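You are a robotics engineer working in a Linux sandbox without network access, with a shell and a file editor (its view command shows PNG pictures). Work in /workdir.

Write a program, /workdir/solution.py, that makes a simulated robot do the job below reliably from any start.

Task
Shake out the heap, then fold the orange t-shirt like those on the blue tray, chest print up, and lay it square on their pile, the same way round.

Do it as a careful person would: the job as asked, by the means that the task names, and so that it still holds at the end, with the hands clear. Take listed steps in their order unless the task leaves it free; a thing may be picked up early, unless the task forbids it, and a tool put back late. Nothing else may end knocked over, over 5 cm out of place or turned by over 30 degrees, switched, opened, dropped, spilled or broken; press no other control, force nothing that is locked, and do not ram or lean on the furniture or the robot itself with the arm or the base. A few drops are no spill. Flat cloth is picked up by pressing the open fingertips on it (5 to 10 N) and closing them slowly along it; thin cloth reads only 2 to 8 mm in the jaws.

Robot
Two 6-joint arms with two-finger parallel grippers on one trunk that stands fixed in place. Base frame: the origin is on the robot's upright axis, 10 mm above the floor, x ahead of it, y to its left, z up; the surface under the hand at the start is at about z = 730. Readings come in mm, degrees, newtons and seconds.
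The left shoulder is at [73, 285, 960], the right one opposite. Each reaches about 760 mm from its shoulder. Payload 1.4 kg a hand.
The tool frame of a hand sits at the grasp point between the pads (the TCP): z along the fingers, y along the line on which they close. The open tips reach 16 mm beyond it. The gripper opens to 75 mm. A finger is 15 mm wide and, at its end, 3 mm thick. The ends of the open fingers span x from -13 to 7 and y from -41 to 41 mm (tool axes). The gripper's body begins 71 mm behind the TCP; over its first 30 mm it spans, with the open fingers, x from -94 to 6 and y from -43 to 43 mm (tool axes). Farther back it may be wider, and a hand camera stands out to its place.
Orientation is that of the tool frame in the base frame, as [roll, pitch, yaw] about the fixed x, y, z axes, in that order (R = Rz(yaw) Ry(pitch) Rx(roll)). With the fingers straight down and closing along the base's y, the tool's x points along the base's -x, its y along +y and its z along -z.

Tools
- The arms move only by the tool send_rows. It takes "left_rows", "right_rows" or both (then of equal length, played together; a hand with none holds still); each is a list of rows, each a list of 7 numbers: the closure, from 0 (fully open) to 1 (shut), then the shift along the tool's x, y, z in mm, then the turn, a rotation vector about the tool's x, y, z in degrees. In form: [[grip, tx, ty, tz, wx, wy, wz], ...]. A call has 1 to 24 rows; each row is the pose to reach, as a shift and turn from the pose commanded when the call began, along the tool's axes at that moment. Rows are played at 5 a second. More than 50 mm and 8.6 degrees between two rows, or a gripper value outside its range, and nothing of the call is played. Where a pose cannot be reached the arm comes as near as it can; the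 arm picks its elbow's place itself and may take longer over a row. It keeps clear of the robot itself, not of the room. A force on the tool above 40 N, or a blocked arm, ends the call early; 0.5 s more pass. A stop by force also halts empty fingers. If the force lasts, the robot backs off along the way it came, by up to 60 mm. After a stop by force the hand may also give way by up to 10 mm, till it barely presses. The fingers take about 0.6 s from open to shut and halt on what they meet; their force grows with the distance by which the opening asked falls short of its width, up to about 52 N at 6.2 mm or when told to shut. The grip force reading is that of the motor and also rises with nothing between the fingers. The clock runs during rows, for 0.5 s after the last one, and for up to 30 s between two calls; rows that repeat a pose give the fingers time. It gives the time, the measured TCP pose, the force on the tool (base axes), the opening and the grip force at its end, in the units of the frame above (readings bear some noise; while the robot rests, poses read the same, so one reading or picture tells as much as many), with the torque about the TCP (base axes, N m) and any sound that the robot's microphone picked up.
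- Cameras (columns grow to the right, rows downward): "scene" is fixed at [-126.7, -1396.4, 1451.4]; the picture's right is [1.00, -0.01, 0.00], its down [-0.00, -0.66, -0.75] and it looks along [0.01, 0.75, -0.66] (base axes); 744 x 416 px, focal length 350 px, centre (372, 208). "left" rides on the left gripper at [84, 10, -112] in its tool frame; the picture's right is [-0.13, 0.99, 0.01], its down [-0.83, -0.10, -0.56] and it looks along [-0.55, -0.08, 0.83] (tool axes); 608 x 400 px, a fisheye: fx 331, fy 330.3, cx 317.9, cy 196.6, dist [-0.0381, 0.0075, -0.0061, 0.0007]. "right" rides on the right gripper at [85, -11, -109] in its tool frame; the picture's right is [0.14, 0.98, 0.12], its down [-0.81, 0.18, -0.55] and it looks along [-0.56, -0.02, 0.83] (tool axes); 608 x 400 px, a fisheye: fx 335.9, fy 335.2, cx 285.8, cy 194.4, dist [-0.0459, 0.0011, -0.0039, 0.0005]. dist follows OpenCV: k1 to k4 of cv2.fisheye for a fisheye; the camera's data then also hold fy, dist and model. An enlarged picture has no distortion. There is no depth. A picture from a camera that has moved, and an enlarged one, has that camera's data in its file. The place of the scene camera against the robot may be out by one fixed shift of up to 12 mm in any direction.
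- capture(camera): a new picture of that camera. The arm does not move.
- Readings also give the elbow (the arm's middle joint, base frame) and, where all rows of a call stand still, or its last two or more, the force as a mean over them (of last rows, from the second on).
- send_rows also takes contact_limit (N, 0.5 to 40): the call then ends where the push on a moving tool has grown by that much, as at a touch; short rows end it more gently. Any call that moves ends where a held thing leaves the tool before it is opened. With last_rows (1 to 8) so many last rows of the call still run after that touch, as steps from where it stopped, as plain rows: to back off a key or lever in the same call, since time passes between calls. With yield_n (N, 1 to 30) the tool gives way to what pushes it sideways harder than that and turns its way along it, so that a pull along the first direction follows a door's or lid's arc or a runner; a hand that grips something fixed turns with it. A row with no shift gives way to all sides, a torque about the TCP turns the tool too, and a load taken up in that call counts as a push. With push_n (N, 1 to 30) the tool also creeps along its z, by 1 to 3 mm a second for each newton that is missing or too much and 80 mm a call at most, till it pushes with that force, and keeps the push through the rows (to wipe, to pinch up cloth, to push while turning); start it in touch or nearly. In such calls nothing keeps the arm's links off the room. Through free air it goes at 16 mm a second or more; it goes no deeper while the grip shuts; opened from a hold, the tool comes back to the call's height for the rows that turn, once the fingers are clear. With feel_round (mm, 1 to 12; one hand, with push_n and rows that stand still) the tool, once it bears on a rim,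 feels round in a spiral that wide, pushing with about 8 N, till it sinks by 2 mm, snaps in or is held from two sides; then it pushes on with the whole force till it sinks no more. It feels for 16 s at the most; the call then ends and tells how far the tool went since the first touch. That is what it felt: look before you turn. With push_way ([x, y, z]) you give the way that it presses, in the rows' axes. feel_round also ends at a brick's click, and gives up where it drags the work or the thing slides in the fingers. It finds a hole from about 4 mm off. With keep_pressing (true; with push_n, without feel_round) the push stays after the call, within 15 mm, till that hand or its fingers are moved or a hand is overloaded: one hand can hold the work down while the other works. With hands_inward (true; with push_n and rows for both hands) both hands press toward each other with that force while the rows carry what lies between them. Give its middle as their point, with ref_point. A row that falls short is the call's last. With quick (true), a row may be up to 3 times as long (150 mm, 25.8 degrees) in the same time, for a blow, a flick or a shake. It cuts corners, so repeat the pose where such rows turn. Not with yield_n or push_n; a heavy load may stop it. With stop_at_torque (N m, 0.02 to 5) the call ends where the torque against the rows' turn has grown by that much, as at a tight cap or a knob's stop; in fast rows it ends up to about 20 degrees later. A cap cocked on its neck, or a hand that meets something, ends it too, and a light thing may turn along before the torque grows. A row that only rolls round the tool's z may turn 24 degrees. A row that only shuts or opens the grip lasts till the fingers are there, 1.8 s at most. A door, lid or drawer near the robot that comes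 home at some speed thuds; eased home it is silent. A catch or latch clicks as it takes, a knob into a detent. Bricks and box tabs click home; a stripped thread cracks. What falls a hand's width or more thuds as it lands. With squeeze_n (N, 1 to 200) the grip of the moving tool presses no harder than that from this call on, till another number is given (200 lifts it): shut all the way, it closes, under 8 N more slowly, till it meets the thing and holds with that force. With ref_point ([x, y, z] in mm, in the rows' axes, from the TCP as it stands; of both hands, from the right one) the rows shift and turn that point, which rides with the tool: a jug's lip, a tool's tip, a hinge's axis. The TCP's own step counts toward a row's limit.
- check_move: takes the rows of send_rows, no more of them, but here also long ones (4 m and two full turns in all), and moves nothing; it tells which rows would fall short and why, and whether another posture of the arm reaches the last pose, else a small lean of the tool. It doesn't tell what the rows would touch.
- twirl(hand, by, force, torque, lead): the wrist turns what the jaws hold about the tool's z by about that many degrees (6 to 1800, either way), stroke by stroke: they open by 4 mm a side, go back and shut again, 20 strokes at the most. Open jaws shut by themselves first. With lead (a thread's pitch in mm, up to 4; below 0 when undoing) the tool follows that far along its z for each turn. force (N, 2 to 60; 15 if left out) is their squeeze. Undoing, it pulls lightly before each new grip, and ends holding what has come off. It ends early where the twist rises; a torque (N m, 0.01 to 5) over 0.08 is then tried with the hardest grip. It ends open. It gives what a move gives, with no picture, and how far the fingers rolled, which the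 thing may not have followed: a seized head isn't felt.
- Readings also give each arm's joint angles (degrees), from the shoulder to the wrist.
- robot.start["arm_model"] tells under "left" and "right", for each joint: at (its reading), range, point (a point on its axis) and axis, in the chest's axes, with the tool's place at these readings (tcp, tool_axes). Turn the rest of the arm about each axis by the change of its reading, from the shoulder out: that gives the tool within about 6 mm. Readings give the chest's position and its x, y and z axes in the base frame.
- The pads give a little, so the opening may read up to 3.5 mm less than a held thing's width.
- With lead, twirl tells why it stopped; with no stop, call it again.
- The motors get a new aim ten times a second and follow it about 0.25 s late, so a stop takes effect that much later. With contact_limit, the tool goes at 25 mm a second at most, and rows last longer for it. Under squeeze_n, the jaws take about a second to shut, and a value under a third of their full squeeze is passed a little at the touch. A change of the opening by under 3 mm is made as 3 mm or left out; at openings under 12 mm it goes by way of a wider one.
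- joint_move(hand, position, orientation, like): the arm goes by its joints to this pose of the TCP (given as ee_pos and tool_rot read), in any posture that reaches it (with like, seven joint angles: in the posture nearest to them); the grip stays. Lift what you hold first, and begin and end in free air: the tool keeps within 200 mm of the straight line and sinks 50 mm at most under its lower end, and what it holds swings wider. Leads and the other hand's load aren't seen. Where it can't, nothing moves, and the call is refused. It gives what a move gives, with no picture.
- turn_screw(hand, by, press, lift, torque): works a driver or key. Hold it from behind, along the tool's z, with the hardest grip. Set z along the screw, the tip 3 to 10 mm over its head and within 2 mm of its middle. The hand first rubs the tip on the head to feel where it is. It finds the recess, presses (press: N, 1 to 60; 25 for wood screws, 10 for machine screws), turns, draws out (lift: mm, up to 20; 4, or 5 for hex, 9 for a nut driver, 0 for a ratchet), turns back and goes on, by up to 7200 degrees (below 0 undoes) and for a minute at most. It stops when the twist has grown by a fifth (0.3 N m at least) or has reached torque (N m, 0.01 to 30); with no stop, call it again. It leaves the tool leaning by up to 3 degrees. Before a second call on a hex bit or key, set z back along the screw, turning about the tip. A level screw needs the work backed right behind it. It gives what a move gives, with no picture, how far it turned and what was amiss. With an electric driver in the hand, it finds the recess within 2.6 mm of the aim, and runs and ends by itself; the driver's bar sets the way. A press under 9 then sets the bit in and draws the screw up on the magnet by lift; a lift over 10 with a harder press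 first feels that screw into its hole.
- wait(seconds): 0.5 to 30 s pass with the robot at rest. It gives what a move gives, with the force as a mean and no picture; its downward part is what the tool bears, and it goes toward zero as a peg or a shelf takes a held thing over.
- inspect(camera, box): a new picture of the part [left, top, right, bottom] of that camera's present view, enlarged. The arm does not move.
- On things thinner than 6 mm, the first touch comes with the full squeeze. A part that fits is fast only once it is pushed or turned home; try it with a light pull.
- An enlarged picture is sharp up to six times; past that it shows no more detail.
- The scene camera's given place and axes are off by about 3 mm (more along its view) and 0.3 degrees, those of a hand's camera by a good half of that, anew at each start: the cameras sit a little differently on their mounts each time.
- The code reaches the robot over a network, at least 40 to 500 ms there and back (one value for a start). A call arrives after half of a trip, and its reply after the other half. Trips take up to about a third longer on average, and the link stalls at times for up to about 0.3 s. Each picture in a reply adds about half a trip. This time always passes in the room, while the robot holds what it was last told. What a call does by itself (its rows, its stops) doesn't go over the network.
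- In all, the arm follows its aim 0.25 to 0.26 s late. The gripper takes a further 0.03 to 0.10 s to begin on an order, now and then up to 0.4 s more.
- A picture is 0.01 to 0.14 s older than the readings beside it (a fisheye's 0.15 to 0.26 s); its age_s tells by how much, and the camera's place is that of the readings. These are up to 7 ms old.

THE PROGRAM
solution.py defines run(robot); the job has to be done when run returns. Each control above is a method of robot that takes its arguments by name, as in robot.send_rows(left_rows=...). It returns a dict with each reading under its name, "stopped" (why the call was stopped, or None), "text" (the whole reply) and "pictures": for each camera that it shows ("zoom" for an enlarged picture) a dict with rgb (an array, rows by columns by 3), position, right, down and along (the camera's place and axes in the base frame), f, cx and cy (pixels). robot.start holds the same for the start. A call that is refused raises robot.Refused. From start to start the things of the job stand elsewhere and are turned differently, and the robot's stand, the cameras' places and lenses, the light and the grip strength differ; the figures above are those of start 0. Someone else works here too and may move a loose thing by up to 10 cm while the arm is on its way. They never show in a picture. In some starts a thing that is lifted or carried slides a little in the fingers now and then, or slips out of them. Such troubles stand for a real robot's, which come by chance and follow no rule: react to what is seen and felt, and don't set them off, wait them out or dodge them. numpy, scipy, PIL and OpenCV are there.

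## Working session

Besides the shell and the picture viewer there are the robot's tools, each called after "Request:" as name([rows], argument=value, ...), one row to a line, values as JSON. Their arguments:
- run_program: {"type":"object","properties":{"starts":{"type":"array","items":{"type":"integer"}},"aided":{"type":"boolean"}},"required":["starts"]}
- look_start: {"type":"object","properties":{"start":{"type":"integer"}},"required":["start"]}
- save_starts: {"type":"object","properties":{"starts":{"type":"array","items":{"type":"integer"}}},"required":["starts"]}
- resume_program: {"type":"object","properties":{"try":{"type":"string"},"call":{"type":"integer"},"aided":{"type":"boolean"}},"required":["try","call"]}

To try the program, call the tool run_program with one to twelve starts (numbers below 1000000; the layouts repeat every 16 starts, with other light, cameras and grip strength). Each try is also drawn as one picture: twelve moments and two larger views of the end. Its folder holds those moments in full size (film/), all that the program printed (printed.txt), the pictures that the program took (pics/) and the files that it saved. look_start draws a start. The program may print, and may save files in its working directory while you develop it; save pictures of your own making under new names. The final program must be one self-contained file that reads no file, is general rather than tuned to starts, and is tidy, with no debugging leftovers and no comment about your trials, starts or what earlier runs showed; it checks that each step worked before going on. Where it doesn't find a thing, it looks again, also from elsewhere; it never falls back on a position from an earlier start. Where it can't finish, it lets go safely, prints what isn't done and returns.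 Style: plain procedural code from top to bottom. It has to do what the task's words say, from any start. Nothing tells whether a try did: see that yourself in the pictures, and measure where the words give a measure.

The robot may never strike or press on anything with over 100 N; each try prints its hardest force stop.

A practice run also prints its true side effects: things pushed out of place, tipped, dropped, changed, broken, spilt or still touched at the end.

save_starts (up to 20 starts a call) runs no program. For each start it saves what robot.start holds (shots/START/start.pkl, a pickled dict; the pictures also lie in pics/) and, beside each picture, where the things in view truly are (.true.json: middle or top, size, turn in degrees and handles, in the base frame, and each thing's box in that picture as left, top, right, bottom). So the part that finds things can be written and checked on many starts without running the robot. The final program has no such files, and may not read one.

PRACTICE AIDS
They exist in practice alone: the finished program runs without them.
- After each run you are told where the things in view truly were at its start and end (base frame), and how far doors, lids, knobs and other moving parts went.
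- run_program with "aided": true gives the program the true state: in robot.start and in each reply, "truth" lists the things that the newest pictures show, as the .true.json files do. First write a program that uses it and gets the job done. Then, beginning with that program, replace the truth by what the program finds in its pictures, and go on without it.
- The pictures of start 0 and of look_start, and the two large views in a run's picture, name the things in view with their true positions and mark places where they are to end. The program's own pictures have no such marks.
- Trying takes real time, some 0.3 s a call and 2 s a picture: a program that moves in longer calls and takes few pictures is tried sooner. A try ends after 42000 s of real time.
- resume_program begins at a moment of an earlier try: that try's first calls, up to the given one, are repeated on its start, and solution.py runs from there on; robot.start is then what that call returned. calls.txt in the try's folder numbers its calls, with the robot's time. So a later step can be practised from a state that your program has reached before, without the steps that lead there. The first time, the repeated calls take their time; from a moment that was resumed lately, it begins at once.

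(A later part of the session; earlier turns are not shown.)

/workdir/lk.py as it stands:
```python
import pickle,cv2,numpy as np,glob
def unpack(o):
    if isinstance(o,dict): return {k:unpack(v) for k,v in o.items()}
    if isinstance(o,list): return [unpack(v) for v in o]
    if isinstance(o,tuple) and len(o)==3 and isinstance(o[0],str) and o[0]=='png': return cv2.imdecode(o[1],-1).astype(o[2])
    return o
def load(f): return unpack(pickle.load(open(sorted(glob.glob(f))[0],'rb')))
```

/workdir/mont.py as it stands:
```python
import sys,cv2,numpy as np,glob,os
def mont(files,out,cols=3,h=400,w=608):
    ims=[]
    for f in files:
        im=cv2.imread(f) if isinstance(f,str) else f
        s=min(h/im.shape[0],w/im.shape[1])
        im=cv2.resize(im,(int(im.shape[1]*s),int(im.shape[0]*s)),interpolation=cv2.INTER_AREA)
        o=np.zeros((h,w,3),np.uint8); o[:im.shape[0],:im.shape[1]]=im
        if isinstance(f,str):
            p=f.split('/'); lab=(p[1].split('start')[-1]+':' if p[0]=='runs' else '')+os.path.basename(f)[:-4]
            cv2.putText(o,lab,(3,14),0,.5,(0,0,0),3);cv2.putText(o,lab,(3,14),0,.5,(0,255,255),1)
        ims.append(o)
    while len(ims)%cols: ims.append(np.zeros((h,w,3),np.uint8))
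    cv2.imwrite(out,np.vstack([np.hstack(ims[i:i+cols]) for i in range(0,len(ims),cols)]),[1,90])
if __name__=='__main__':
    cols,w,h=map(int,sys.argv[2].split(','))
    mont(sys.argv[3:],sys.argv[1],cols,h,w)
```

```bash
cd /workdir && cat src/d_find.py
```

```text
# ---------------------------------------------------------------- recognising the shirt

# Half of the flat shirt's outline in mm, across from its middle and down from the collar's tips.
HALF_OUTLINE = np.array([[0, 19], [73, 0], [95, 19], [207, 60], [362, 165], [287, 292], [242, 277], [243, 420], [243, 680], [0, 680]], float)
NECK, COLLAR, SHOULDER_SEAM, SLEEVE, CUFF, UNDERARM, CHEST_SIDE, WAIST_SIDE, HEM = range(9)
PRINT_MIDDLE, PRINT_SIZE = np.array([0.0, 193.0]), np.array([180.0, 62.0])
PILE_HEIGHT = 44.0
# Where the flat shirt is pinched; the places for folding the far side are measured from the fold.
SHOULDER_GRIP, SLEEVE_GRIP, HEM_GRIP = np.array([[200.0, 80.0], [335.0, 172.0], [224.0, 660.0]])
FAR_GRIPS = np.array([[5.0, 60.0], [18.0, 658.0]])
# How much each edge counts in placing the outline, for it where it shows, and against it where it lies beside the cloth.
EDGE_WEIGHTS = np.array([1, 2, 1, 0.3, 0.3, 0.5, 1, 1, 0.2])
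EVIDENCE = np.array([0.8, 0.3, 1, 0.5, 0.5, 0.3, 1.2, 2, 1.2])
COUNTER_EVIDENCE = np.array([0.2, 0.1, 0.3, 0.1, 0.1, 0.1, 0.6, 0.8, 0.2])


def outline_samples(corners):
    """Points every 10 mm along an outline, their outward normals, and the edges that they lie on."""
    steps = np.diff(corners, axis=0)
    counts = np.maximum(length(steps) // 10, 1).astype(int)
    edges = np.repeat(np.arange(len(steps)), counts)
    shares = np.concatenate([(np.arange(count) + 0.5) / count for count in counts])
    return corners[edges] + shares[:, None] * steps[edges], unit(steps[edges, ::-1] * [1, -1]), edges


SAMPLES, NORMALS, EDGES = outline_samples(HALF_OUTLINE)


def lookup(image, xy):
    pixels = np.clip(np.round(to_map(xy)).astype(int), 0, np.array(MAP_SHAPE[::-1]) - 1)
    return image[pixels[..., 1], pixels[..., 0]]


def distance_field(mask):
    """For each place its distance outside the mask in mm, and the direction away from the mask."""
    outside, inside = (cv2.distanceTransform(m.astype(np.uint8), cv2.DIST_L2, 0) for m in (~mask, mask))
    distance = cv2.GaussianBlur(outside - inside + mask - 0.5, (0, 0), 1.5) * MAP_MM
    return np.dstack([distance, unit(-np.dstack(np.gradient(distance)))])


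def placed(pose, points):
    """Where points of the flat shirt lie. A pose is the collar's place, the heading to the hem, and the side (1 or -1)."""
    pose, points = np.asarray(pose)[..., None, :], np.atleast_2d(points)
    return pose[..., :2] + points[..., 1:] * direction(pose[..., 2]) + points[..., :1] * direction(pose[..., 2] + 90 * pose[..., 3])


def unplaced(pose, xy):
    pose = np.asarray(pose)[..., None, :]
    return np.stack([((xy - pose[..., :2]) * direction(pose[..., 2] + angle * pose[..., 3])).sum(-1) for angle in (90, 0)], -1)


def tray_corners(rig, poses=None):
    return placed(rig["tray"] if poses is None else poses, np.array([[-1, -1], [1, -1], [1, 1], [-1, 1]]) * rig["room"][10:12] / 2)


def matches(field, poses, points, normals, tolerance):
    """How well each point of an outline lies on the silhouette (0 to 1), where it is, and the field there."""
    xy = placed(poses, points)
    there = lookup(field, xy)
    agreement = ((placed(poses, points + normals) - xy) * there[..., 1:]).sum(-1)
    return np.exp(-0.5 * (there[..., 0] / tolerance) ** 2) * np.clip((agreement - 0.55) / 0.3, 0, 1), xy, there


def refine(field, poses, points, normals, weights, tolerances, inertia=0.3):
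    """Shifts and turns the poses till the outline lies on the silhouette."""
    poses = np.array(poses, float)
    for tolerance in tolerances:
        match, xy, there = matches(field, poses, points, normals, tolerance)
        pivot = np.average(xy, -2, weights)
        arms = (xy - pivot[..., None, :]) / 150
        J = np.stack([there[..., 1], there[..., 2], arms[..., 0] * there[..., 2] - arms[..., 1] * there[..., 1]], -2)
        weighted = J * (match * weights)[..., None, :]
        step = -np.linalg.solve(weighted @ np.swapaxes(J, -1, -2) + inertia * np.eye(3), weighted @ there[..., :1])[..., 0]
        angle, lever = np.degrees(step[..., 2] / 150), poses[..., :2] - pivot
        poses[..., :2] = pivot + step[..., :2] + length(lever)[..., None] * direction(heading(lever) + angle)
        poses[..., 2] += angle
    return poses


def outside_print(points):
    return length(np.maximum(np.abs(points - PRINT_MIDDLE) - PRINT_SIZE / 2, 0))


def find_side(rig, sight):
    """Fits one side of the flat shirt to the silhouette, trying each of its corners as that of the hem.
    Returns the best pose and how well each edge of the outline shows there."""
    rim, field, top = sight["rim"], sight["field"].copy(), grow(map_polygon(rig["table"]), -6)
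    field[~top, 1:] = 0
    cover = lookup(ndimage.gaussian_filter(sight["shirt"] * 1.0, 12), rim)
    corners = rim[(cover == ndimage.minimum_filter1d(cover, 9, mode="wrap")) & (cover < max(0.42, cover.min() + 0.01))]
    poses = [[*corner - placed([0, 0, way, side], HALF_OUTLINE[HEM])[0], way, side]
             for corner in corners for side in (1, -1) for way in range(45 - 90 * side, 316 - 90 * side, 6)]
    poses = refine(field, poses, SAMPLES, NORMALS, EDGE_WEIGHTS[EDGES], (25, 20, 15, 12, 10, 8, 8))
    match, xy, there = matches(field, poses, SAMPLES, NORMALS, 14)
    members = np.eye(len(EDGE_WEIGHTS))[EDGES] / np.bincount(EDGES)
    shown = np.where(lookup(top, xy), match, 0.6 * (there[..., 0] < 70)) @ members
    astray = np.clip(np.abs(there[..., 0]) / 80 - 0.25, 0, 1) @ members
    best = np.argmax(shown @ EVIDENCE - astray @ COUNTER_EVIDENCE + 0.1 * poses[:, 3])
    return poses[best], shown[best]


def locate_tray(rig, views):
    """Brings the tray's pose up to date, by the place where its outline has blue inside and none outside."""
    rgb = from_above(rig, views, rig["room"][12])[0]
    blueness = np.log(cv2.blur(rgb, (2, 2)) + 6.0) @ [-0.6, -0.4, 1.0]
    region = grow(map_polygon(tray_corners(rig)), 120) & map_polygon(rig["table"]) & rgb.any(-1) & (orangeness(rgb) < 0.1)
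    blue = np.interp(blueness, np.percentile(blueness[region], [60, 95]), [-1, 1]) * (orangeness(rgb) < 0.1) * rgb.any(-1)
    points, normals, _ = outline_samples(unplaced(rig["tray"], tray_corners(rig))[[0, 1, 2, 3, 0]])
    for step, count in ((10.0, 12), (3.0, 5), (1.0, 4)):
        field, steps = ndimage.gaussian_filter(blue, max(step / 4, 1)), np.arange(-count, count + 1) * step
        poses = rig["tray"] + np.stack(np.meshgrid(steps, steps, steps / 3.5, 0), -1).reshape(-1, 4)
        inner, outer = (lookup(field, placed(poses, points + out * (1 + 0.8 * step) * normals)) for out in (-1, 1))
        rig["tray"] = poses[np.argmax((inner - outer).sum(-1))]


def find_print(rgb, mask):
    """The points of the dark blue print on orange cloth."""
    tint = cv2.GaussianBlur(orangeness(rgb), (0, 0), 0.7)
    return MAP_POINTS[grow(mask & rgb.any(-1), -10) & (tint < 0.62 * np.median(tint[mask]))]


def find_shirt(rig, views):
    """The silhouette of the shirt on the table, the part of it that can be pinched, its rim and its print; or None."""
    rgb, cloth = from_above(rig, views, 7.0)
    table, tray = map_polygon(rig["table"]), map_polygon(tray_corners(rig))
    shirt = largest_blob(grow(grow(cloth & ~grow(tray, -4) & grow(table, 15), -4), 4))
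    free = grow(shirt, -8 * min(rig["misses"], 3)) & grow(table, -5) & ~grow(tray, 5)
    if (free & ~grow(tray, 45)).sum() < 200:
        return None
    rim = from_map(max(cv2.findContours(shirt.astype(np.uint8), cv2.RETR_EXTERNAL, cv2.CHAIN_APPROX_NONE)[0], key=len)[::5, 0])
    return {"shirt": shirt, "free": free, "field": distance_field(shirt), "rim": rim, "print": find_print(rgb, shirt)}


def measure(mask, way):
    """The pose of a folded shirt whose collar points against the heading way, its size, and its two sides every 10 mm."""
    points = MAP_POINTS[mask]
    pose = np.r_[points.mean(0), way, 1]
    for _ in range(4):
        across, down = unplaced(pose, points).T
        top, bottom = np.percentile(down, [0.05, 99.5])
        stations = np.arange(top + 65, max(bottom - 25, top + 120), 10)
        slices = np.digitize(down, stations)
        sides = np.array([extreme(across, slices, range(1, len(stations))) for extreme in (ndimage.minimum, ndimage.maximum)])
        slope, middle = np.polyfit(stations[1:] - 5 - top, sides.mean(0), 1)
        pose = np.r_[placed(pose, [middle, top])[0], pose[2] + np.degrees(slope), 1]
    width = np.median(sides[1] - sides[0])
    return {"pose": pose, "length": bottom - top, "width": width, "sides": sides, "fill": len(points) * MAP_MM ** 2 / (bottom - top - 20) / max(width, 1)}


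def find_pile(rig, views):
    """The pile's size, pose and print, and the tray's pose; the collar is at the end that is less square."""
    rgb, cloth = from_above(rig, views, PILE_HEIGHT - 2)
    mask = largest_blob(grow(grow(cloth & from_above(rig, views, 20.0)[1] & map_polygon(tray_corners(rig)), -4), 4))
    if mask.sum() < 5000:
        raise Trouble("the pile on the tray is not in sight")
    way = rig["tray"][2]
    down = MAP_POINTS[mask] @ direction(way)
    pile = measure(mask, way if (down < down.min() + 25).sum() < (down > down.max() - 25).sum() else way + 180)
    return {**pile, "print": unplaced(pile["pose"], find_print(rgb, mask)), "tray": rig["tray"]}


def pile_pose(rig):
    """The pose of the pile, which goes along with the tray."""
    pose, tray = rig["pile"]["pose"], rig["pile"]["tray"]
    return np.r_[placed(rig["tray"], unplaced(tray, pose[:2]))[0], pose[2] + rig["tray"][2] - tray[2], 1]


def pile_height(rig, views):
    """The height over the table at which the views of the print on top of the pile agree best."""
    heights = np.arange(15, 110, 2.0)
    patch = placed(pile_pose(rig), PRINT_MIDDLE + np.mgrid[-100:101:2, -60:61:2].reshape(2, -1).T)
    points = at_height([patch] * len(heights), rig["table_z"] + heights[:, None])
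    details = []
    for view in views:
        tint = orangeness(view["cam"]["rgb"])
        cloth = cv2.erode(view["free"] * (cv2.blur(tint, (15, 15)) > 0.12), np.ones((13, 13)))
        details.append(sample((tint - cv2.GaussianBlur(tint, (0, 0), 3)) * cloth, project(true_camera(view, rig["errors"][view["hand"]]), points)))
    return heights[np.argmax(sum((a * b).sum(1) for a, b in itertools.combinations(details, 2)))]


def lies_square(rig, views):
    """Whether nothing sticks out over the pile's edges, and the whole print shows over that of the shirt below."""
    pile, pose = rig["pile"], pile_pose(rig)
    rgb, cloth = from_above(rig, views, PILE_HEIGHT + 10)
    stack = largest_blob(grow(grow(cloth & grow(map_polygon(tray_corners(rig)), 100), -4), 4))
    letters = unplaced(pose, find_print(rgb, stack))
    if len(letters) <= 0.6 * len(pile["print"]):
        return False
    across, down = unplaced(pose, MAP_POINTS[stack]).T
    overhangs = np.array([-across.min(), across.max(), -down.min(), down.max()]) - [pile["width"] / 2, pile["width"] / 2, 0, pile["length"]]
    shift = letters.mean(0) - pile["print"].mean(0)
    slant = np.degrees(np.polyfit(*letters.T, 1)[0] - np.polyfit(*pile["print"].T, 1)[0])
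    note("SQUARE", overhangs, shift, slant.round(1), len(letters), len(pile["print"]), letters.std(0), pile["print"].std(0))
    return overhangs.max() < 24 and np.abs(shift).max() < 24 and abs(slant) < 8


def spot_on_shirt(sight, pose, point):
    """Where a point of the flat shirt lies, going by the outline round it."""
    weights = np.exp(-(length(SAMPLES - point) / 130) ** 2)
    return placed(refine(sight["field"], pose, SAMPLES, NORMALS, weights, (20, 14, 10, 8), inertia=1.0), point)[0]


def shows_print(sight, pose):
    return (outside_print(unplaced(pose, sight["print"])) < 25).sum() > max(120, 0.6 * len(sight["print"]))


def tip_spot(sight, score):
    """A spot just inside the cloth's point of highest score, and the heading in which that tip points."""
    points = MAP_POINTS[sight["free"]]
    tip = points[np.argmax(score[sight["free"]])]
    out = unit(tip - points[length(points - tip) < 80].mean(0))
    return np.r_[tip - 27 * out, heading(out)]


def out_of_reach(rig, hand, xy):
    return np.maximum(reach(rig, hand, xy) - 676, 0)


def spot_near(rig, sight, hand, xy):
    """The nearest spot that lies well on the cloth and on the table, and that this hand reaches."""
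    spots = MAP_POINTS[sight["free"]]
    outside = np.maximum(lookup(sight["field"], spots)[:, 0] + 15, lookup(distance_field(map_polygon(rig["table"])), spots)[:, 0] + 18)
    return spots[np.argmin(length(spots - xy[:2]) + 12 * out_of_reach(rig, hand, spots) + 5 * np.maximum(outside, 0))]


def end_spot(rig, sight, hand, way):
    """A spot at the cloth's end toward this heading, and the heading in which that end points."""
    spot = tip_spot(sight, MAP_POINTS @ direction(way))
    return np.r_[spot_near(rig, sight, hand, spot), spot[2]]


def sharpest_tip(rig, sight):
    """A spot at the narrowest tip that the right hand reaches."""
    score = -ndimage.gaussian_filter(sight["shirt"] * 1.0, 20) - out_of_reach(rig, "right", MAP_POINTS) / 20
    return spot_near(rig, sight, "right", tip_spot(sight, score))
```

```bash
cd /workdir && cat src/dev.py src/dev2.py && cat w1.py w2.py t10.py && cat sg.py
```

```text
import pickle, time, os, traceback
np.set_printoptions(precision=1, suppress=True, linewidth=200)
LOG = []


def note(*a):
    with open("log.txt", "a") as f:
        print(*a, file=f)


def pack(o):
    if isinstance(o, dict):
        return {k: 0 if k == "field" else (("png", cv2.imencode(".png", v.astype(np.uint8))[1], v.dtype) if k in ("rgb", "free", "shirt", "cloth") else pack(v)) for k, v in o.items() if k not in ("robot", "log", "bare")}
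    if isinstance(o, list):
        return [pack(v) for v in o]
    return o


def keep(tag, o):
    pickle.dump(pack(o), open(f"k{len(LOG):02d}_{tag}.pkl", "wb"))
    LOG.append(tag)


class Spy:
    def __init__(s, robot):
        s.r, s.start, s.Refused, s.truth, s.t0, s.clock = robot, robot.start, robot.Refused, {}, time.time(), robot.start.get("clock", 0)
        s.calls = 0

    def __getattr__(s, name):
        def call(**kw):
            t = time.time()
            r = getattr(s.r, name)(**kw)
            seen = set()
            s.calls += 1
            for thing in r.get("truth") or []:
                n = thing["name"] + ("2" if thing["name"] in seen else "")
                seen.add(n)
                s.truth[n] = thing
            if name in ("send_rows", "wait"):
                n = max([len(kw.get(h + "_rows", [])) for h in HANDS])
                note(f"[{r['clock']:.1f} +{r['clock'] - s.clock:.1f} w{time.time() - t:.0f}/{time.time() - s.t0:.0f}] {name} n{n} {'Q' if kw.get('quick') else ''}", r["stopped"] or "",
                     *[f"{h[0]}: {np.array(r[h + '_ee_pos'])} F{np.array(r[h + '_ft_force'])} g{r[h + '_grip_width']}/{r[h + '_grasp_force']}" for h in HANDS if h + "_rows" in kw or name == "wait"])
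                extra = [l for l in r["text"].splitlines() if not l.startswith(("left_", "right_", "clock", "chest", "truth")) and "joints allow" not in l]
                if extra:
                    note("    TEXT", " | ".join(extra)[:600])
                s.clock = r["clock"]
            return r
        return call


plain_look = look


def look(rig):
    views = plain_look(rig)
    side = scene_zoom(rig, (*rig["tray"][:2], 780), 300) if NOW[0] in ("laid", "smoothed") else scene_zoom(rig, (480, -30, 760), 600)
    keep("look", dict(views=views, zooms=[], side=side, tray=rig["tray"], truth=dict(rig["robot"].truth)))
    note("LOOK", len(LOG) - 1)
    note("TRAY", rig["tray"], "calls", rig["robot"].calls, "HEIGHT", "pile" in rig and pile_height(rig, views))
    return views


ZOOMS, NOW = {"smoothed": ["left"]}, ["heap"]
T0, LIMIT = time.time(), 95


def out_of_time():
    return time.time() - T0 > LIMIT * 60 or os.path.exists("/workdir/ctl/stop")


def scene_zoom(rig, at, radius):
    cam = SCENE[0]
    (u, v), r = project(cam, np.array(at, float)), radius * cam["f"] / length(np.array(at) - cam["position"])
    h, w = cam["rgb"].shape[:2]
    try:
        return rig["robot"].inspect(camera="scene", box=[int(max(u - r, 0)), int(max(v - r * 0.7, 0)), int(min(u + r, w)), int(min(v + r * 0.7, h))])["pictures"]["zoom"]
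    except Exception as e:
        note("zoom", e)


def snap(rig, tag, cams=()):
    tips = np.array([fingertips(rig, h) for h in HANDS])
    pics = [scene_zoom(rig, tips.mean(0) - [0, 0, (tips[:, 2].mean() - rig["table_z"]) / 2], 450)] + [rig["robot"].capture(camera=c)["pictures"][c] for c in cams]
    keep("snap_" + tag, dict(pics=pics, truth=dict(rig["robot"].truth), tips=tips))
    note("SNAP", len(LOG) - 1, tag, tips.ravel())


SCENE = []
SNAPS = {"lay_on_pile": (-6,), "fold_in_half": (-6,)}
plain_plan_carry, plain_set_down = plan_carry, set_down


def caller():
    return [f.name for f in traceback.extract_stack() if f.name not in ("<lambda>", "carry", "plan_carry", "set_down", "caller")][-1]


def plan_carry(rig, *a, **k):
    try:
        p = plain_plan_carry(rig, *a, **k)
    except Trouble as e:
        v = e.__traceback__.tb_next.tb_frame.f_locals
        m = margins(rig, v["hands"], v["path"], v["angles"])
        note("NOPLAN", caller(), v["room"].round(), m.argmin(-1), v["path"][4].ravel(), v["angles"][4].ravel())
        raise
    room = margins(rig, p["hands"], p["path"], p["angles"])
    if len(p["path"]) > 11:
        note("PLAN", caller(), len(p["path"]), room.min().round(), *np.unravel_index(room.argmin(), room.shape), p["path"][4].ravel(), p["angles"][4].ravel(), p["path"][-5].ravel(), p["angles"][-5].ravel())
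    return p


def set_down(rig, plan, first=5, *a, **k):
    for stop in SNAPS.get(caller(), ()):
        stop %= len(plan["path"])
        follow(rig, plan, slice(first, stop))
        snap(rig, caller(), HANDS)
        first = stop
    plain_set_down(rig, plan, first, *a, **k)


plain_next_step, plain_run, plain_survey, plain_job = next_step, run, survey, job


def next_step(rig, state, steps_left):
    if out_of_time():
        look(rig)
        return "askew"
    NOW[0] = state
    note("STATE", state, rig["tray_home"], "calls", rig["robot"].calls)
    try:
        return plain_next_step(rig, state, steps_left if REDO else 0)
    except Trouble as t:
        note("TROUBLE", t)
        raise


def survey(rig):
    if rig["robot"].start["clock"] < 1:
        plain_survey(rig)
        return keep("rig", rig)
    old = pickle.load(open(f"/workdir/runs/{RESUME['run']}/k00_rig.pkl", "rb"))
    rig.update({k: old[k] for k in ("errors", "room", "table", "tray", "table_z", "table_yaw")})
    SCENE[0] = pickle.load(open(f"/workdir/shots/{int(RESUME['run'].split('start')[1]) % 16}/start.pkl", "rb"))["pictures"]["scene"]
    for hand in HANDS:
        if rig["aim"][hand][6] > 0.75:
            rig["aim"][hand][6] = 1
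    if RESUME.get("slid"):
        rig["tray_home"] = rig["tray"]
    if "pile" in RESUME:
        rig["pile"] = find_pile(rig, saved_look(rig, RESUME["pile"]))
        rig["size"] = rig["pile"]["length"], rig["pile"]["width"] - 4
    rig.update(RESUME.get("rig", {}))
    keep("rig", rig)


def saved_look(rig, name):
    k = unpack(pickle.load(open("/workdir/runs/" + name + "_look.pkl", "rb")))
    rig["tray"] = k["tray"]
    return k["views"]


def job(rig):
    if rig["robot"].start["clock"] < 1:
        state = plain_job(rig)
    elif "op" in RESUME:
        state = RESUME["op"](rig, saved_look(rig, RESUME["sight"]))
        NOW[0] = "smoothed"
        look(rig)
    else:
        state = plain_job(rig, RESUME["state"])
    note("END", state)
    return state


def run(robot):
    SCENE.append(robot.start["pictures"].get("scene"))
    plain_run(Spy(robot))


def unpack(o):
    if isinstance(o, dict):
        return {k: unpack(v) for k, v in o.items()}
    if isinstance(o, list):
        return [unpack(v) for v in o]
    if isinstance(o, tuple) and len(o) == 3 and isinstance(o[0], str) and o[0] == "png":
        return cv2.imdecode(o[1], -1).astype(o[2])
    return o
from sg import *
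W=pickle.load(open('v/wo.pkl','rb'))
def local(s,pose,point,radius,shifts):
    w=np.exp(-(S.length(S.SAMPLES-point)/radius)**2);m=w>.03
    poses=[np.r_[S.placed(pose,[a,b])[0],pose[2:]] for a in shifts for b in(-20,0,20)]
    poses=S.refine(s['field'],poses,S.SAMPLES[m],S.NORMALS[m],w[m],(20,14,10,8,6,6),inertia=.3)
    sc=S.matches(s['field'],poses,S.SAMPLES[m],S.NORMALS[m],7)[0]@w[m]/w[m].sum();return poses[sc.argmax()],sc.max()
last=None
for key,s in W.items():
    s['field']=S.distance_field(s['shirt']);t=s['truth']
    top,a=local(s,s['pose'],[70,10],130,range(-48,49,12));hem,b=local(s,s['pose'],[243,680],150,(-20,0,20));del s['field']
    H=S.unplaced(hem,np.array(t['own_corners'])[:2,:2]);i=H[:,0].argmax()
    if last!=key[:2]:print('\n%s:%d'%key[:2],end=' ')
    last=key[:2]
    print(f"| {key[2]}{s['state'][0]} r{243-H[i,0]:.0f}/{t['own_corners'][i][2]-s['rig']['table_z']:.0f} d{hem[2]-top[2]:.0f}",end=' ')
from sg import *
W=pickle.load(open('v/wo.pkl','rb'))
def local(s,pose,corners,shifts=range(-48,49,12)):
    P,N,_=S.outline_samples(np.array(corners,float));w=np.ones(len(P))
    poses=[np.r_[S.placed(pose,[a,b])[0],pose[2:]] for a in shifts for b in(-20,0,20)]
    poses=S.refine(s['field'],poses,P,N,w,(20,14,10,8,6,6),inertia=.3)
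    sc=S.matches(s['field'],poses,P,N,7)[0].mean(-1);return poses[sc.argmax()],sc.max()
R=[]
for key,s in W.items():
    s['field']=S.distance_field(s['shirt']);t=s['truth']
    top,a=local(s,s['pose'],[[-95,19],[-73,0],[0,19],[73,0],[95,19],[207,60]]);hem,b=local(s,s['pose'],[[243,520],[243,680],[80,680]],(-20,0,20))
    up=len(s['print'])>150
    H=S.unplaced(hem,np.array(t['own_corners'])[:2,:2]);i=H[:,0].argmax();z=t['own_corners'][i][2]-s['rig']['table_z']
    r=(243-H[i,0])*(1 if z<7.5 else -1)
    hm=S.placed(hem,[243,680])[0]
    h=S.heading(hm-top[:2])-S.heading(np.array([680.,243]));both=np.r_[top[:2],h,1]
    across,down=S.unplaced(both,S.MAP_POINTS[s['shirt']]).T
    side=[across[np.abs(down-d)<10].max()-243 for d in(330,400,470,540)]
    shown=S.matches(s['field'],both,S.SAMPLES,S.NORMALS,14)[0]@(np.eye(9)[S.EDGES]/np.bincount(S.EDGES))
    R.append(dict(key=key,up=up,a=a,b=b,r=r,neck=S.unplaced(top,np.array([t['neck'][:2]]))[0],neck0=S.unplaced(s['pose'],np.array([t['neck'][:2]]))[0],dt=top[2]-h,dh=hem[2]-h,L=S.length(hm-top[:2])-722,side=side,flat=S.lies_flat(s['pose'],s['shown']),st=s['state'][0],top=top,hem=hem,both=both,shown=shown));del s['field']
pickle.dump(R,open('v/w2.pkl','wb'))
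import sys,re
from hires import *
import importlib.util
sp=importlib.util.spec_from_file_location('sol','/workdir/solution.py');M=importlib.util.module_from_spec(sp);sp.loader.exec_module(M)
M.note=lambda*a:0;M.set_down=lambda*a,**k:0;PL=[]
M.pinch=lambda rig,plan,**k:PL.append(plan)
def get(d,i):
    rig=load(f'runs/{d}/k00_rig.pkl');k=load(f'runs/{d}/k{i:02d}_look.pkl');rig['tray']=k['tray'];rig['pile']=M.find_pile(rig,k['views']);rig['size']=rig['pile']['length'],rig['pile']['width']-4
    return rig,k
if __name__=='__main__':
  for d,i,st,rows in (('030_start21',7,'folded',range(1,6)),('030_start19',13,'packet',range(21,31))):
    rig,k=get(d,i);M.step_on_table(rig,k['views'],M.find_shirt(rig,k['views']),st);p=PL[-1];print(rig['errors']['right'][:6],rig['errors']['right'][13:16])
    for r in rows:
        q=M.motor_joints(rig,'right',p['path'][r,1],M.attitude(*p['angles'][r,1]));P,R=M.forward('right',q)[:2];c=P+M.HAND_CORNERS@R.T
        print(r,q.round(),p['angles'][r,1].round(),P.round(),c[:,[0,2]].round().ravel())
from prog import *
from mont import mont
def sights(run):
    D={}
    for f in sorted(glob.glob(f'v/s_{run}_*.pkl')):D.update(pickle.load(open(f,'rb')))
    for s in D.values():
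        for q in('shirt','free'):s[q]=np.unpackbits(s[q]).reshape(S.MAP_SHAPE)>0
    return D
px=lambda p:tuple(S.to_map(p).astype(int).tolist())
def draw(key,s,txt='',pose=None,grips=None):
    im=cv2.imdecode(s['jpg'],1);t=s['truth']
    if t:
        for p,c in zip(t['own_corners']+[t['neck']],[(0,255,255)]*2+[(0,255,0)]*2+[(255,0,255)]):cv2.circle(im,px(p),6,c,-1)
    if pose is not None:cv2.polylines(im,[S.to_map(S.placed(pose,S.HALF_OUTLINE)).astype(np.int32)],False,(255,255,255),1)
    for p in (s['grips'] if grips is None else grips) if s['op'] or grips is not None else []:cv2.drawMarker(im,px(p),(255,0,0),0,18,3)
    im=im[150:470,230:690].copy();cv2.putText(im,f'{key[0]}:{key[1]} '+txt,(3,22),0,.8,(0,255,255),2);return im
```

```bash
cd /workdir && export OMP_NUM_THREADS=1 && cat pl.py && python pl.py 030 031 2>&1 | tail -60
```

```text
"""pl.py RUNs: placement on the pile, laid and smoothed, in the frame of the true tray's yaw round the top pile shirt's middle"""
import sys,re,glob,pickle,numpy as np
np.set_printoptions(precision=0,suppress=True,linewidth=200)
for r in sys.argv[1:]:
  for d in sorted(glob.glob(f'runs/{r}_start*')):
    log=open(d+'/log.txt').read()
    for s in log.split('STATE ')[1:]:
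      m=re.search(r'PLAN lay_on_pile[^\[]*'+r'\[([^\]]*)\] ?'*4,s)
      if not m:continue
      i=int(re.search(r'LOOK (\d+)',s)[1]);e=np.array(m[3].split(),float).reshape(2,3)
      for j in (i,i+1,i+2):
        try:k=pickle.load(open(f'{d}/k{j:02d}_look.pkl','rb'))
        except:continue
        T=k['truth'];t=T['orange t-shirt'];p=max((v for q,v in T.items() if q.startswith('folded')),key=lambda v:v['top_z'])
        a=np.radians(k['tray'][2]);R=np.array([[-np.sin(a),np.cos(a)],[np.cos(a),np.sin(a)]])
        g=lambda q:' '.join('%d,%d'%tuple(x) for x in np.atleast_2d((np.array(q)[...,:2]-p['centre'][:2])@R))
        c=sorted(t['corners'],key=lambda q:tuple(((np.array(q[:2])-t['centre'][:2])@R<0)[::-1]))
        if j==i:print(d[5:],j,'tray',k['tray'][:3],'at',g(k['tray']),'hands end',g(e))
        else:print('     mid',g(t['centre']),'|',g(c),'| neck',g(t['neck']),'hem',g(t['own_corners'][:2]),'th %d'%(t['top_z']-p['top_z']))
030_start16 14 tray [460. 303.  -6.] at 19,0 hands end 85,-207 -99,-204
     mid 2,-16 | 124,153 -132,154 104,-182 -129,-162 | neck 1,164 hem 120,135 -36,131 th 43
     mid 11,-18 | 130,151 -126,144 117,-181 -121,-172 | neck 7,161 hem 127,135 -36,128 th 35
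030_start18 17 tray [447. 274.   1.] at -10,0 hands end 81,-204 -98,-201
     mid -17,-11 | 107,158 -154,152 105,-170 -147,-162 | neck -24,162 hem 78,154 -74,138 th 42
     mid -17,-11 | 107,158 -154,152 105,-170 -147,-162 | neck -24,162 hem 78,154 -74,138 th 42
030_start19 13 tray [439. 150. -27.] at -5,2 hands end 88,-200 -80,-204
     mid -498,150 | -361,217 -638,236 -416,66 -620,139 | neck -558,251 hem -409,251 -513,104 th 259
     mid -568,46 | -655,222 -571,220 -443,-70 -611,-98 | neck -584,110 hem -551,-59 -588,182 th -707
030_start20 12 tray [508. 244.  -9.] at -8,0 hands end 82,-207 -92,-206
     mid -7,-10 | 124,154 -146,157 101,-174 -128,-167 | neck -9,170 hem 81,135 -73,150 th 39
     mid -11,-12 | 123,148 -142,157 101,-172 -148,-156 | neck -5,166 hem 86,131 -72,149 th 35
030_start23 17 tray [545. 202. -18.] at -8,3 hands end 88,-202 -97,-202
     mid 2,-15 | 140,138 -146,145 112,-176 -131,-160 | neck -13,160 hem 143,121 -80,129 th 46
     mid 2,-15 | 141,137 -146,146 111,-177 -132,-159 | neck -13,160 hem 144,120 -80,129 th 46
030_start25 17 tray [464. 229. -11.] at -11,0 hands end 81,-206 -97,-203
     mid -4,-22 | 145,124 -139,144 101,-183 -139,-164 | neck -7,157 hem 124,125 -31,107 th 34
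     mid -3,-22 | 159,116 -141,141 107,-181 -144,-166 | neck -8,152 hem 127,123 -33,107 th 28
030_start28 17 tray [508. 255.  -7.] at -7,0 hands end 84,-210 -94,-208
     mid 0,-18 | 119,156 -113,164 100,-184 -125,-155 | neck -1,172 hem 85,123 -49,124 th 47
     mid 0,-18 | 119,156 -113,164 100,-184 -125,-155 | neck -1,172 hem 85,123 -49,124 th 47
030_start29 17 tray [448. 240.  -8.] at -11,1 hands end 93,-209 -99,-211
     mid -1,-27 | 128,153 -136,148 115,-190 -127,-175 | neck -3,157 hem 120,108 -62,96 th 47
     mid -1,-27 | 132,148 -130,146 115,-192 -133,-181 | neck 1,155 hem 124,105 -62,94 th 29
031_start24 22 tray [427. 275.  -9.] at -7,0 hands end 92,-202 -86,-200
     mid 6,-17 | 143,151 -126,153 115,-182 -122,-155 | neck 7,163 hem 116,129 -38,131 th 48
     mid 3,-16 | 146,150 -129,146 111,-175 -139,-158 | neck 11,159 hem 118,128 -38,129 th 27
031_start26 24 tray [478. 246.  -7.] at -8,0 hands end 94,-202 -91,-199
     mid 6,-10 | 158,140 -144,147 129,-167 -133,-150 | neck 16,156 hem 88,162 -62,144 th 51
     mid 6,-10 | 162,137 -142,147 128,-167 -140,-159 | neck 19,155 hem 94,162 -57,140 th 29
031_start27 22 tray [494. 223. -18.] at -8,2 hands end 93,-200 -79,-200
     mid 19,-20 | 162,130 -101,154 127,-181 -114,-148 | neck 33,152 hem 114,125 -14,125 th 48
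     mid 22,-18 | 168,126 -94,143 125,-177 -137,-139 | neck 44,148 hem 122,122 -5,126 th 26
031_start33 15 tray [495. 199. -11.] at -9,2 hands end 85,-207 -78,-205
     mid 10,-13 | 146,152 -99,175 112,-177 -126,-152 | neck 34,173 hem 106,119 -58,122 th 45
     mid 9,-13 | 152,148 -99,168 111,-178 -135,-154 | neck 38,170 hem 110,117 -56,123 th 28
031_start35 14 tray [460. 238. -13.] at -8,2 hands end 92,-201 -82,-200
     mid 11,-25 | 136,150 -122,144 114,-187 -111,-160 | neck 1,156 hem 98,123 -23,113 th 55
     mid 10,-22 | 157,136 -129,137 116,-181 -138,-164 | neck 4,155 hem 102,122 -25,114 th 27
031_start37 30 tray [496. 200. -12.] at -10,4 hands end 86,-198 -78,-197
     mid 17,-17 | 152,139 -98,159 110,-187 -116,-149 | neck 32,157 hem 112,134 -19,130 th 51
     mid 24,-16 | 165,132 -89,155 112,-186 -125,-153 | neck 49,154 hem 127,130 -9,130 th 29
031_start38 26 tray [491. 271.  -4.] at -5,-1 hands end 86,-206 -77,-204
     mid 22,-19 | 174,131 -69,171 112,-196 -124,-155 | neck 60,160 hem 146,83 -56,107 th 44
     mid 37,-18 | 182,133 -57,162 127,-185 -112,-151 | neck 83,159 hem 157,83 -51,101 th 34
031_start39 10 tray [534. 202. -18.] at -8,1 hands end 93,-205 -86,-204
     mid 24,-21 | 158,140 -103,155 127,-178 -121,-143 | neck 37,171 hem 153,92 -54,100 th 43
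     mid 42,-19 | 167,151 -90,147 141,-176 -89,-171 | neck 51,169 hem 154,96 -50,101 th 33
031_start45 29 tray [441. 220.  -7.] at -10,2 hands end 93,-205 -84,-204
     mid 17,-22 | 147,152 -86,169 123,-186 -117,-156 | neck 24,165 hem 129,102 -80,99 th 54
     mid 20,-22 | 158,150 -74,170 127,-184 -127,-156 | neck 35,159 hem 133,102 -82,101 th 32
031_start47 15 tray [457. 268.  -3.] at -9,-1 hands end 92,-207 -88,-204
     mid 12,-23 | 154,139 -126,139 123,-191 -118,-157 | neck 21,154 hem 129,124 -46,129 th 43
     mid 11,-21 | 157,138 -118,141 123,-184 -144,-153 | neck 29,147 hem 139,122 -42,126 th 27
```

```bash
cd /workdir && export OMP_NUM_THREADS=1 && cat fin.py && cat hires.py | head -40 && grep -h "SQUARE" runs/031_start*/log.txt | head -40
```

```text
"""fin.py RUN starts: the look after smoothing, from above and from the side"""
import sys,re
from hires import *
from mont import mont
cols=[]
for n in sys.argv[2].split(','):
  n,*want=n.split(':');d=f'runs/{sys.argv[1]}_start{n}';rig=load(d+'/k00_rig.pkl');log=open(d+'/log.txt').read()
  for i in want or re.findall(r'STATE smoothed(?:(?!STATE).)*?LOOK (\d+)',log,re.S):
    k=load(f'{d}/k{int(i):02d}_look.pkl');k['views']=[v for v in k['views'] if v['hand']=='left']
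    x,y=k['tray'][:2].round();top=cv2.resize(hires(k,rig,(x-225,x+225,y-200,y+200),.6,56),(360,405),interpolation=cv2.INTER_AREA)
    c=k['side'];u,v=S.project(c,np.array([x+10,y,rig['table_z']+45]))
    cv2.putText(top,f'{n}:{i}',(3,14),0,.5,(0,255,255),1)
    cols.append(np.vstack([top,cv2.resize(cv2.getRectSubPix(c['rgb'][...,::-1].copy(),(230,90),(u,v)),(360,141),interpolation=cv2.INTER_CUBIC)]))
    T=k['truth']
    if T:
        t=T['orange t-shirt'];p=max((v for n,v in T.items() if n.startswith('folded')),key=lambda v:v['top_z']);pose=np.r_[p['centre'][:2],k['tray'][2],1]
        f=lambda a,o=0:' '.join('%d,%d'%tuple(x) for x in (sorted(S.unplaced(pose,np.array(a)[...,:2]).round(),key=lambda p:(p[1]<0,p[0]<0)) if o else S.unplaced(pose,np.array(a)[...,:2]).round()))
        print(f'{n}:{i} corners(left,ahead)',f(t['corners'],1),'| hem,sleeves',f(t['own_corners']),'| neck',f(t['neck']),'| thick',t['top_z']-p['top_z'],'| pile',f(p['corners'],1))
mont(cols,'v/m.jpg',min(len(cols),6 if len(cols)>10 else 5 if len(cols)>8 or len(cols)==5 else 4),*((470,310) if len(cols)>10 else (546,360)))
from lk import *
import solution as S
def hires(k,rig,box=(200,800,-640,200),mm=1.0,h=5):
    X,Y=np.meshgrid(np.arange(box[1],box[0],-mm),np.arange(box[3],box[2],-mm),indexing='ij')
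    P=np.dstack([X,Y,X*0+rig['table_z']+h]);rgb=np.zeros(X.shape+(3,),np.uint8);best=np.zeros(X.shape)
    for v,w in [(v,1) for v in k['views']]+[(v,1.3) for v in k['zooms']]:
        c=S.true_camera(v,rig['errors'][v['hand']]);px=S.project(c,P);f=S.sample(v['free'],px,0)>0
        worth=f*w*(1.3 if v['hand']=='right' else 1)*(c['position'][2]-P[...,2])/S.length(P-c['position']);m=worth>best
        rgb[m]=S.sample(c['rgb'],px)[m];best=np.maximum(best,worth)
    return rgb[...,::-1].copy()
SQUARE [15.6  7.3  7.8  7.4] [-4.4 -7.9] 3.7 1013 960 [45.6 27.8] [45.4  8.2]
SQUARE [11.5  6.3  7.7  9.5] [1.1 7.9] 5.5 1104 960 [43.3 50.2] [45.4  8.2]
SQUARE [12.7  4.6  7.4 12.6] [ 1.5 -7.8] 3.1 964 960 [44.6  8.6] [45.4  8.2]
SQUARE [10.6  7.6  8.4  9.6] [ 2.8 -6. ] 4.6 995 960 [45.1 18.4] [45.4  8.2]
SQUARE [26.8  8.1  6.3  2.7] [-2.4  1.1] 0.5 934 908 [45.2  8.3] [44.4  8. ]
SQUARE [22.3  5.4  6.7  5.2] [0.3 3.2] 2.4 899 908 [44.2  8.4] [44.4  8. ]
SQUARE [42.   6.8  1.4  6.7] [-23.4  -5.1] -1.9 874 912 [44.2  8. ] [44.9  7.9]
SQUARE [40.7  5.5  0.1  8.6] [-21.3  -4.1] -1.7 881 912 [43.9  8.1] [44.9  7.9]
SQUARE [42.   0.5  0.1  9.2] [-21.8  -3.8] -2.1 901 912 [44.6  8.3] [44.9  7.9]
SQUARE [40.7  6.2  0.1  8.6] [-20.   -3.2] -2.0 899 912 [44.2  8.3] [44.9  7.9]
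SQUARE [40.7  4.9  0.1  9.2] [-18.9  -3.2] -1.8 885 912 [43.6  8.3] [44.9  7.9]
SQUARE [40.7  1.1  0.1  9.2] [-19.8  -3.1] -1.9 889 912 [44.   8.2] [44.9  7.9]
SQUARE [40.7  6.2 -0.5  9.3] [-18.8  -2.5] -1.7 911 912 [44.3  8.3] [44.9  7.9]
SQUARE [23.4  4.7 22.6  7.3] [ -2.6 -17.3] -4.3 896 884 [44.3  9. ] [44.5  8.1]
SQUARE [23.2  1.9 21.   6.6] [ -1.5 -17.9] -4.3 918 884 [45.2  9. ] [44.5  8.1]
SQUARE [22.5  2.  21.   8.5] [ -0.4 -17.8] -4.3 925 884 [45.3  9. ] [44.5  8.1]
SQUARE [22.6  4.7 21.  10.6] [  0.3 -17.1] -4.3 895 884 [44.2  9. ] [44.5  8.1]
SQUARE [22.7  3.  21.   7.8] [ -1.  -17.9] -4.0 918 884 [45.6  8.9] [44.5  8.1]
SQUARE [21.4  2.4 21.   8.5] [  0.7 -17.4] -4.1 917 884 [45.4  8.9] [44.5  8.1]
SQUARE [21.5  5.7 22.7  8.3] [  1.8 -17.3] -4.1 891 884 [44.2  9. ] [44.5  8.1]
SQUARE [21.1  6.3  8.7 11.3] [-5.1  0.3] 2.2 949 936 [44.7  8.6] [44.6  8.1]
SQUARE [21.2  5.8  9.1 11.9] [0.4 0.7] 3.1 938 936 [44.   8.6] [44.6  8.1]
SQUARE [18.8  2.3  7.8 11.9] [-0.2  0.9] 3.3 957 936 [44.6  8.6] [44.6  8.1]
SQUARE [21.2  6.7  6.7 11. ] [0.6 1.4] 2.6 941 936 [44.2  8.5] [44.6  8.1]
SQUARE [21.7  5.8  9.1 12. ] [1.4 1.1] 2.9 946 936 [44.4  8.6] [44.6  8.1]
SQUARE [18.6  2.3  7.8 12.4] [0.3 1.3] 3.1 963 936 [44.6  8.7] [44.6  8.1]
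SQUARE [21.1  6.7  6.7 11.3] [1.2 1.8] 2.9 941 936 [43.7  8.6] [44.6  8.1]
SQUARE [30.2  5.4  7.9 10. ] [-25.   -7.7] -7.4 954 943 [44.5 10.4] [44.8  8.2]
SQUARE [30.1  2.2  8.   8.1] [-21.9  -7.2] -5.2 991 943 [45.1  9.7] [44.8  8.2]
SQUARE [31.4  3.1  6.7 10.8] [-20.3  -6.1] -4.5 1010 943 [45.7  9.5] [44.8  8.2]
SQUARE [29.4  5.8  6.3  9.6] [-21.   -5.2] -5.6 987 943 [44.5  9.9] [44.8  8.2]
SQUARE [28.9  2.4  6.4  8.1] [-21.1  -5.9] -4.6 1002 943 [44.7  9.6] [44.8  8.2]
SQUARE [30.6  2.7  6.7 10.8] [-20.5  -5.4] -4.3 1015 943 [45.4  9.4] [44.8  8.2]
SQUARE [30.   5.4  7.9  9.2] [-20.4  -4.6] -5.0 992 943 [44.5  9.6] [44.8  8.2]
SQUARE [46.5  9.8 13.8 12.9] [-16.5  11.5] 34.3 1641 1264 [46.3 66.3] [39.4 65.6]
SQUARE [47.3  7.5 12.7 13.9] [-26.2 -12.5] 31.4 1216 1264 [41.8 63.3] [39.4 65.6]
SQUARE [47.6  5.  11.  12.6] [-12.8  -0.2] 35.1 1336 1264 [54.8 67.9] [39.4 65.6]
SQUARE [47.   9.  12.7 14.2] [-36.   -7.2] -3.5 1232 1264 [51.4 68.6] [39.4 65.6]
SQUARE [47.6  6.2 12.7 14.2] [-21.8  12.4] 14.5 1575 1264 [59.  70.9] [39.4 65.6]
SQUARE [47.3  3.4 10.8 12.1] [-30.9  35.9] -2.9 2296 1264 [57.3 67.1] [39.4 65.6]
```

```bash
cd /workdir && export OMP_NUM_THREADS=1 && python fin.py 031 24:23:24,27:23:24,33:16:17,38:27:28,39:11:12,45:30:31 && python -c "
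import pickle
k=pickle.load(open('runs/031_start39/k12_look.pkl','rb'))
for n,t in k['truth'].items():print(n,t)
k=pickle.load(open('runs/031_start39/k09_look.pkl','rb'))
for n,t in k['truth'].items():
    if 'folded' in n:print(n,t)
"
```

```text
24:23 corners(left,ahead) 144,152 -126,154 116,-183 -123,-155 | hem,sleeves 116,130 -38,131 47,50 -57,65 | neck 8,164 | thick 48.0 | pile 146,132 -114,160 111,-184 -140,-180
24:24 corners(left,ahead) 147,150 -129,146 112,-176 -140,-159 | hem,sleeves 119,128 -39,129 53,49 -59,66 | neck 11,159 | thick 27.0 | pile 148,131 -114,160 110,-185 -141,-180
27:23 corners(left,ahead) 162,131 -102,155 128,-181 -114,-149 | hem,sleeves 114,126 -14,126 48,58 -10,70 | neck 33,152 | thick 48.0 | pile 146,132 -139,135 138,-160 -138,-181
27:24 corners(left,ahead) 168,127 -95,144 126,-177 -138,-140 | hem,sleeves 123,123 -6,126 59,55 -9,69 | neck 45,148 | thick 26.0 | pile 147,132 -115,159 110,-185 -141,-180
33:16 corners(left,ahead) 146,152 -100,175 112,-177 -126,-153 | hem,sleeves 106,119 -59,122 92,49 -42,54 | neck 34,174 | thick 45.0 | pile 146,132 -114,158 111,-184 -139,-181
33:17 corners(left,ahead) 153,148 -99,168 112,-178 -136,-155 | hem,sleeves 111,118 -56,123 97,47 -43,53 | neck 39,171 | thick 28.0 | pile 147,131 -114,159 110,-186 -141,-180
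38:27 corners(left,ahead) 174,131 -69,172 113,-197 -125,-155 | hem,sleeves 147,83 -56,107 33,84 18,67 | neck 60,161 | thick 44.0 | pile 147,129 -113,160 111,-184 -139,-180
38:28 corners(left,ahead) 182,134 -57,163 128,-186 -112,-151 | hem,sleeves 158,84 -52,101 48,83 31,67 | neck 83,159 | thick 34.0 | pile 147,129 -115,159 114,-184 -142,-180
39:11 corners(left,ahead) 159,140 -104,156 127,-178 -122,-144 | hem,sleeves 153,92 -55,101 26,63 -23,49 | neck 37,171 | thick 43.0 | pile 146,132 -138,137 136,-161 -139,-180
39:12 corners(left,ahead) 168,152 -91,147 141,-177 -90,-171 | hem,sleeves 154,96 -51,101 39,64 -11,50 | neck 51,169 | thick 33.0 | pile 147,133 -139,136 139,-161 -142,-179
45:30 corners(left,ahead) 148,152 -87,170 123,-186 -117,-156 | hem,sleeves 129,102 -81,99 41,70 -17,38 | neck 24,165 | thick 54.0 | pile 144,134 -141,134 138,-159 -137,-182
45:31 corners(left,ahead) 159,151 -75,170 127,-185 -127,-157 | hem,sleeves 133,103 -83,101 51,69 -14,38 | neck 36,160 | thick 32.0 | pile 146,133 -141,133 140,-160 -139,-181
orange t-shirt {'name': 'orange t-shirt', 'centre': [530.0, 258.0, 783.0], 'corners': [[646.0, 79.0, 783.0], [732.0, 323.0, 766.0], [412.0, 402.0, 783.0], [344.0, 181.0, 784.0]], 'top_z': 808.0, 'own_corners': [[675.0, 328.0, 745.0], [615.0, 132.0, 775.0], [608.0, 229.0, 788.0], [579.0, 186.0, 779.0]], 'lies_open': 0.27, 'neck': [712.0, 207.0, 774.0]}
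folded orange t-shirt {'name': 'folded orange t-shirt', 'centre': [535.0, 212.0, 761.0], 'corners': [[620.0, 37.0, 756.0], [708.0, 309.0, 766.0], [426.0, 395.0, 764.0], [320.0, 134.0, 755.0]], 'top_z': 775.0}
folded orange t-shirt2 {'name': 'folded orange t-shirt', 'centre': [528.0, 207.0, 745.0], 'corners': [[636.0, 44.0, 750.0], [703.0, 296.0, 750.0], [428.0, 393.0, 749.0], [311.0, 141.0, 745.0]], 'top_z': 755.0}
shirt tray {'name': 'shirt tray', 'centre': [534.0, 207.0, 738.0], 'size': [315.0, 395.0, 12.0], 'yaw': -109.0, 'tilt': 0, 'foot_top_z': [732.0, 744.0]}
folded orange t-shirt {'name': 'folded orange t-shirt', 'centre': [563.0, 301.0, 765.0], 'corners': [[364.0, 191.0, 765.0], [704.0, 165.0, 769.0], [715.0, 426.0, 772.0], [396.0, 438.0, 765.0]], 'top_z': 775.0}
folded orange t-shirt2 {'name': 'folded orange t-shirt', 'centre': [556.0, 296.0, 746.0], 'corners': [[691.0, 154.0, 750.0], [712.0, 413.0, 754.0], [398.0, 440.0, 746.0], [354.0, 195.0, 746.0]], 'top_z': 755.0}
```

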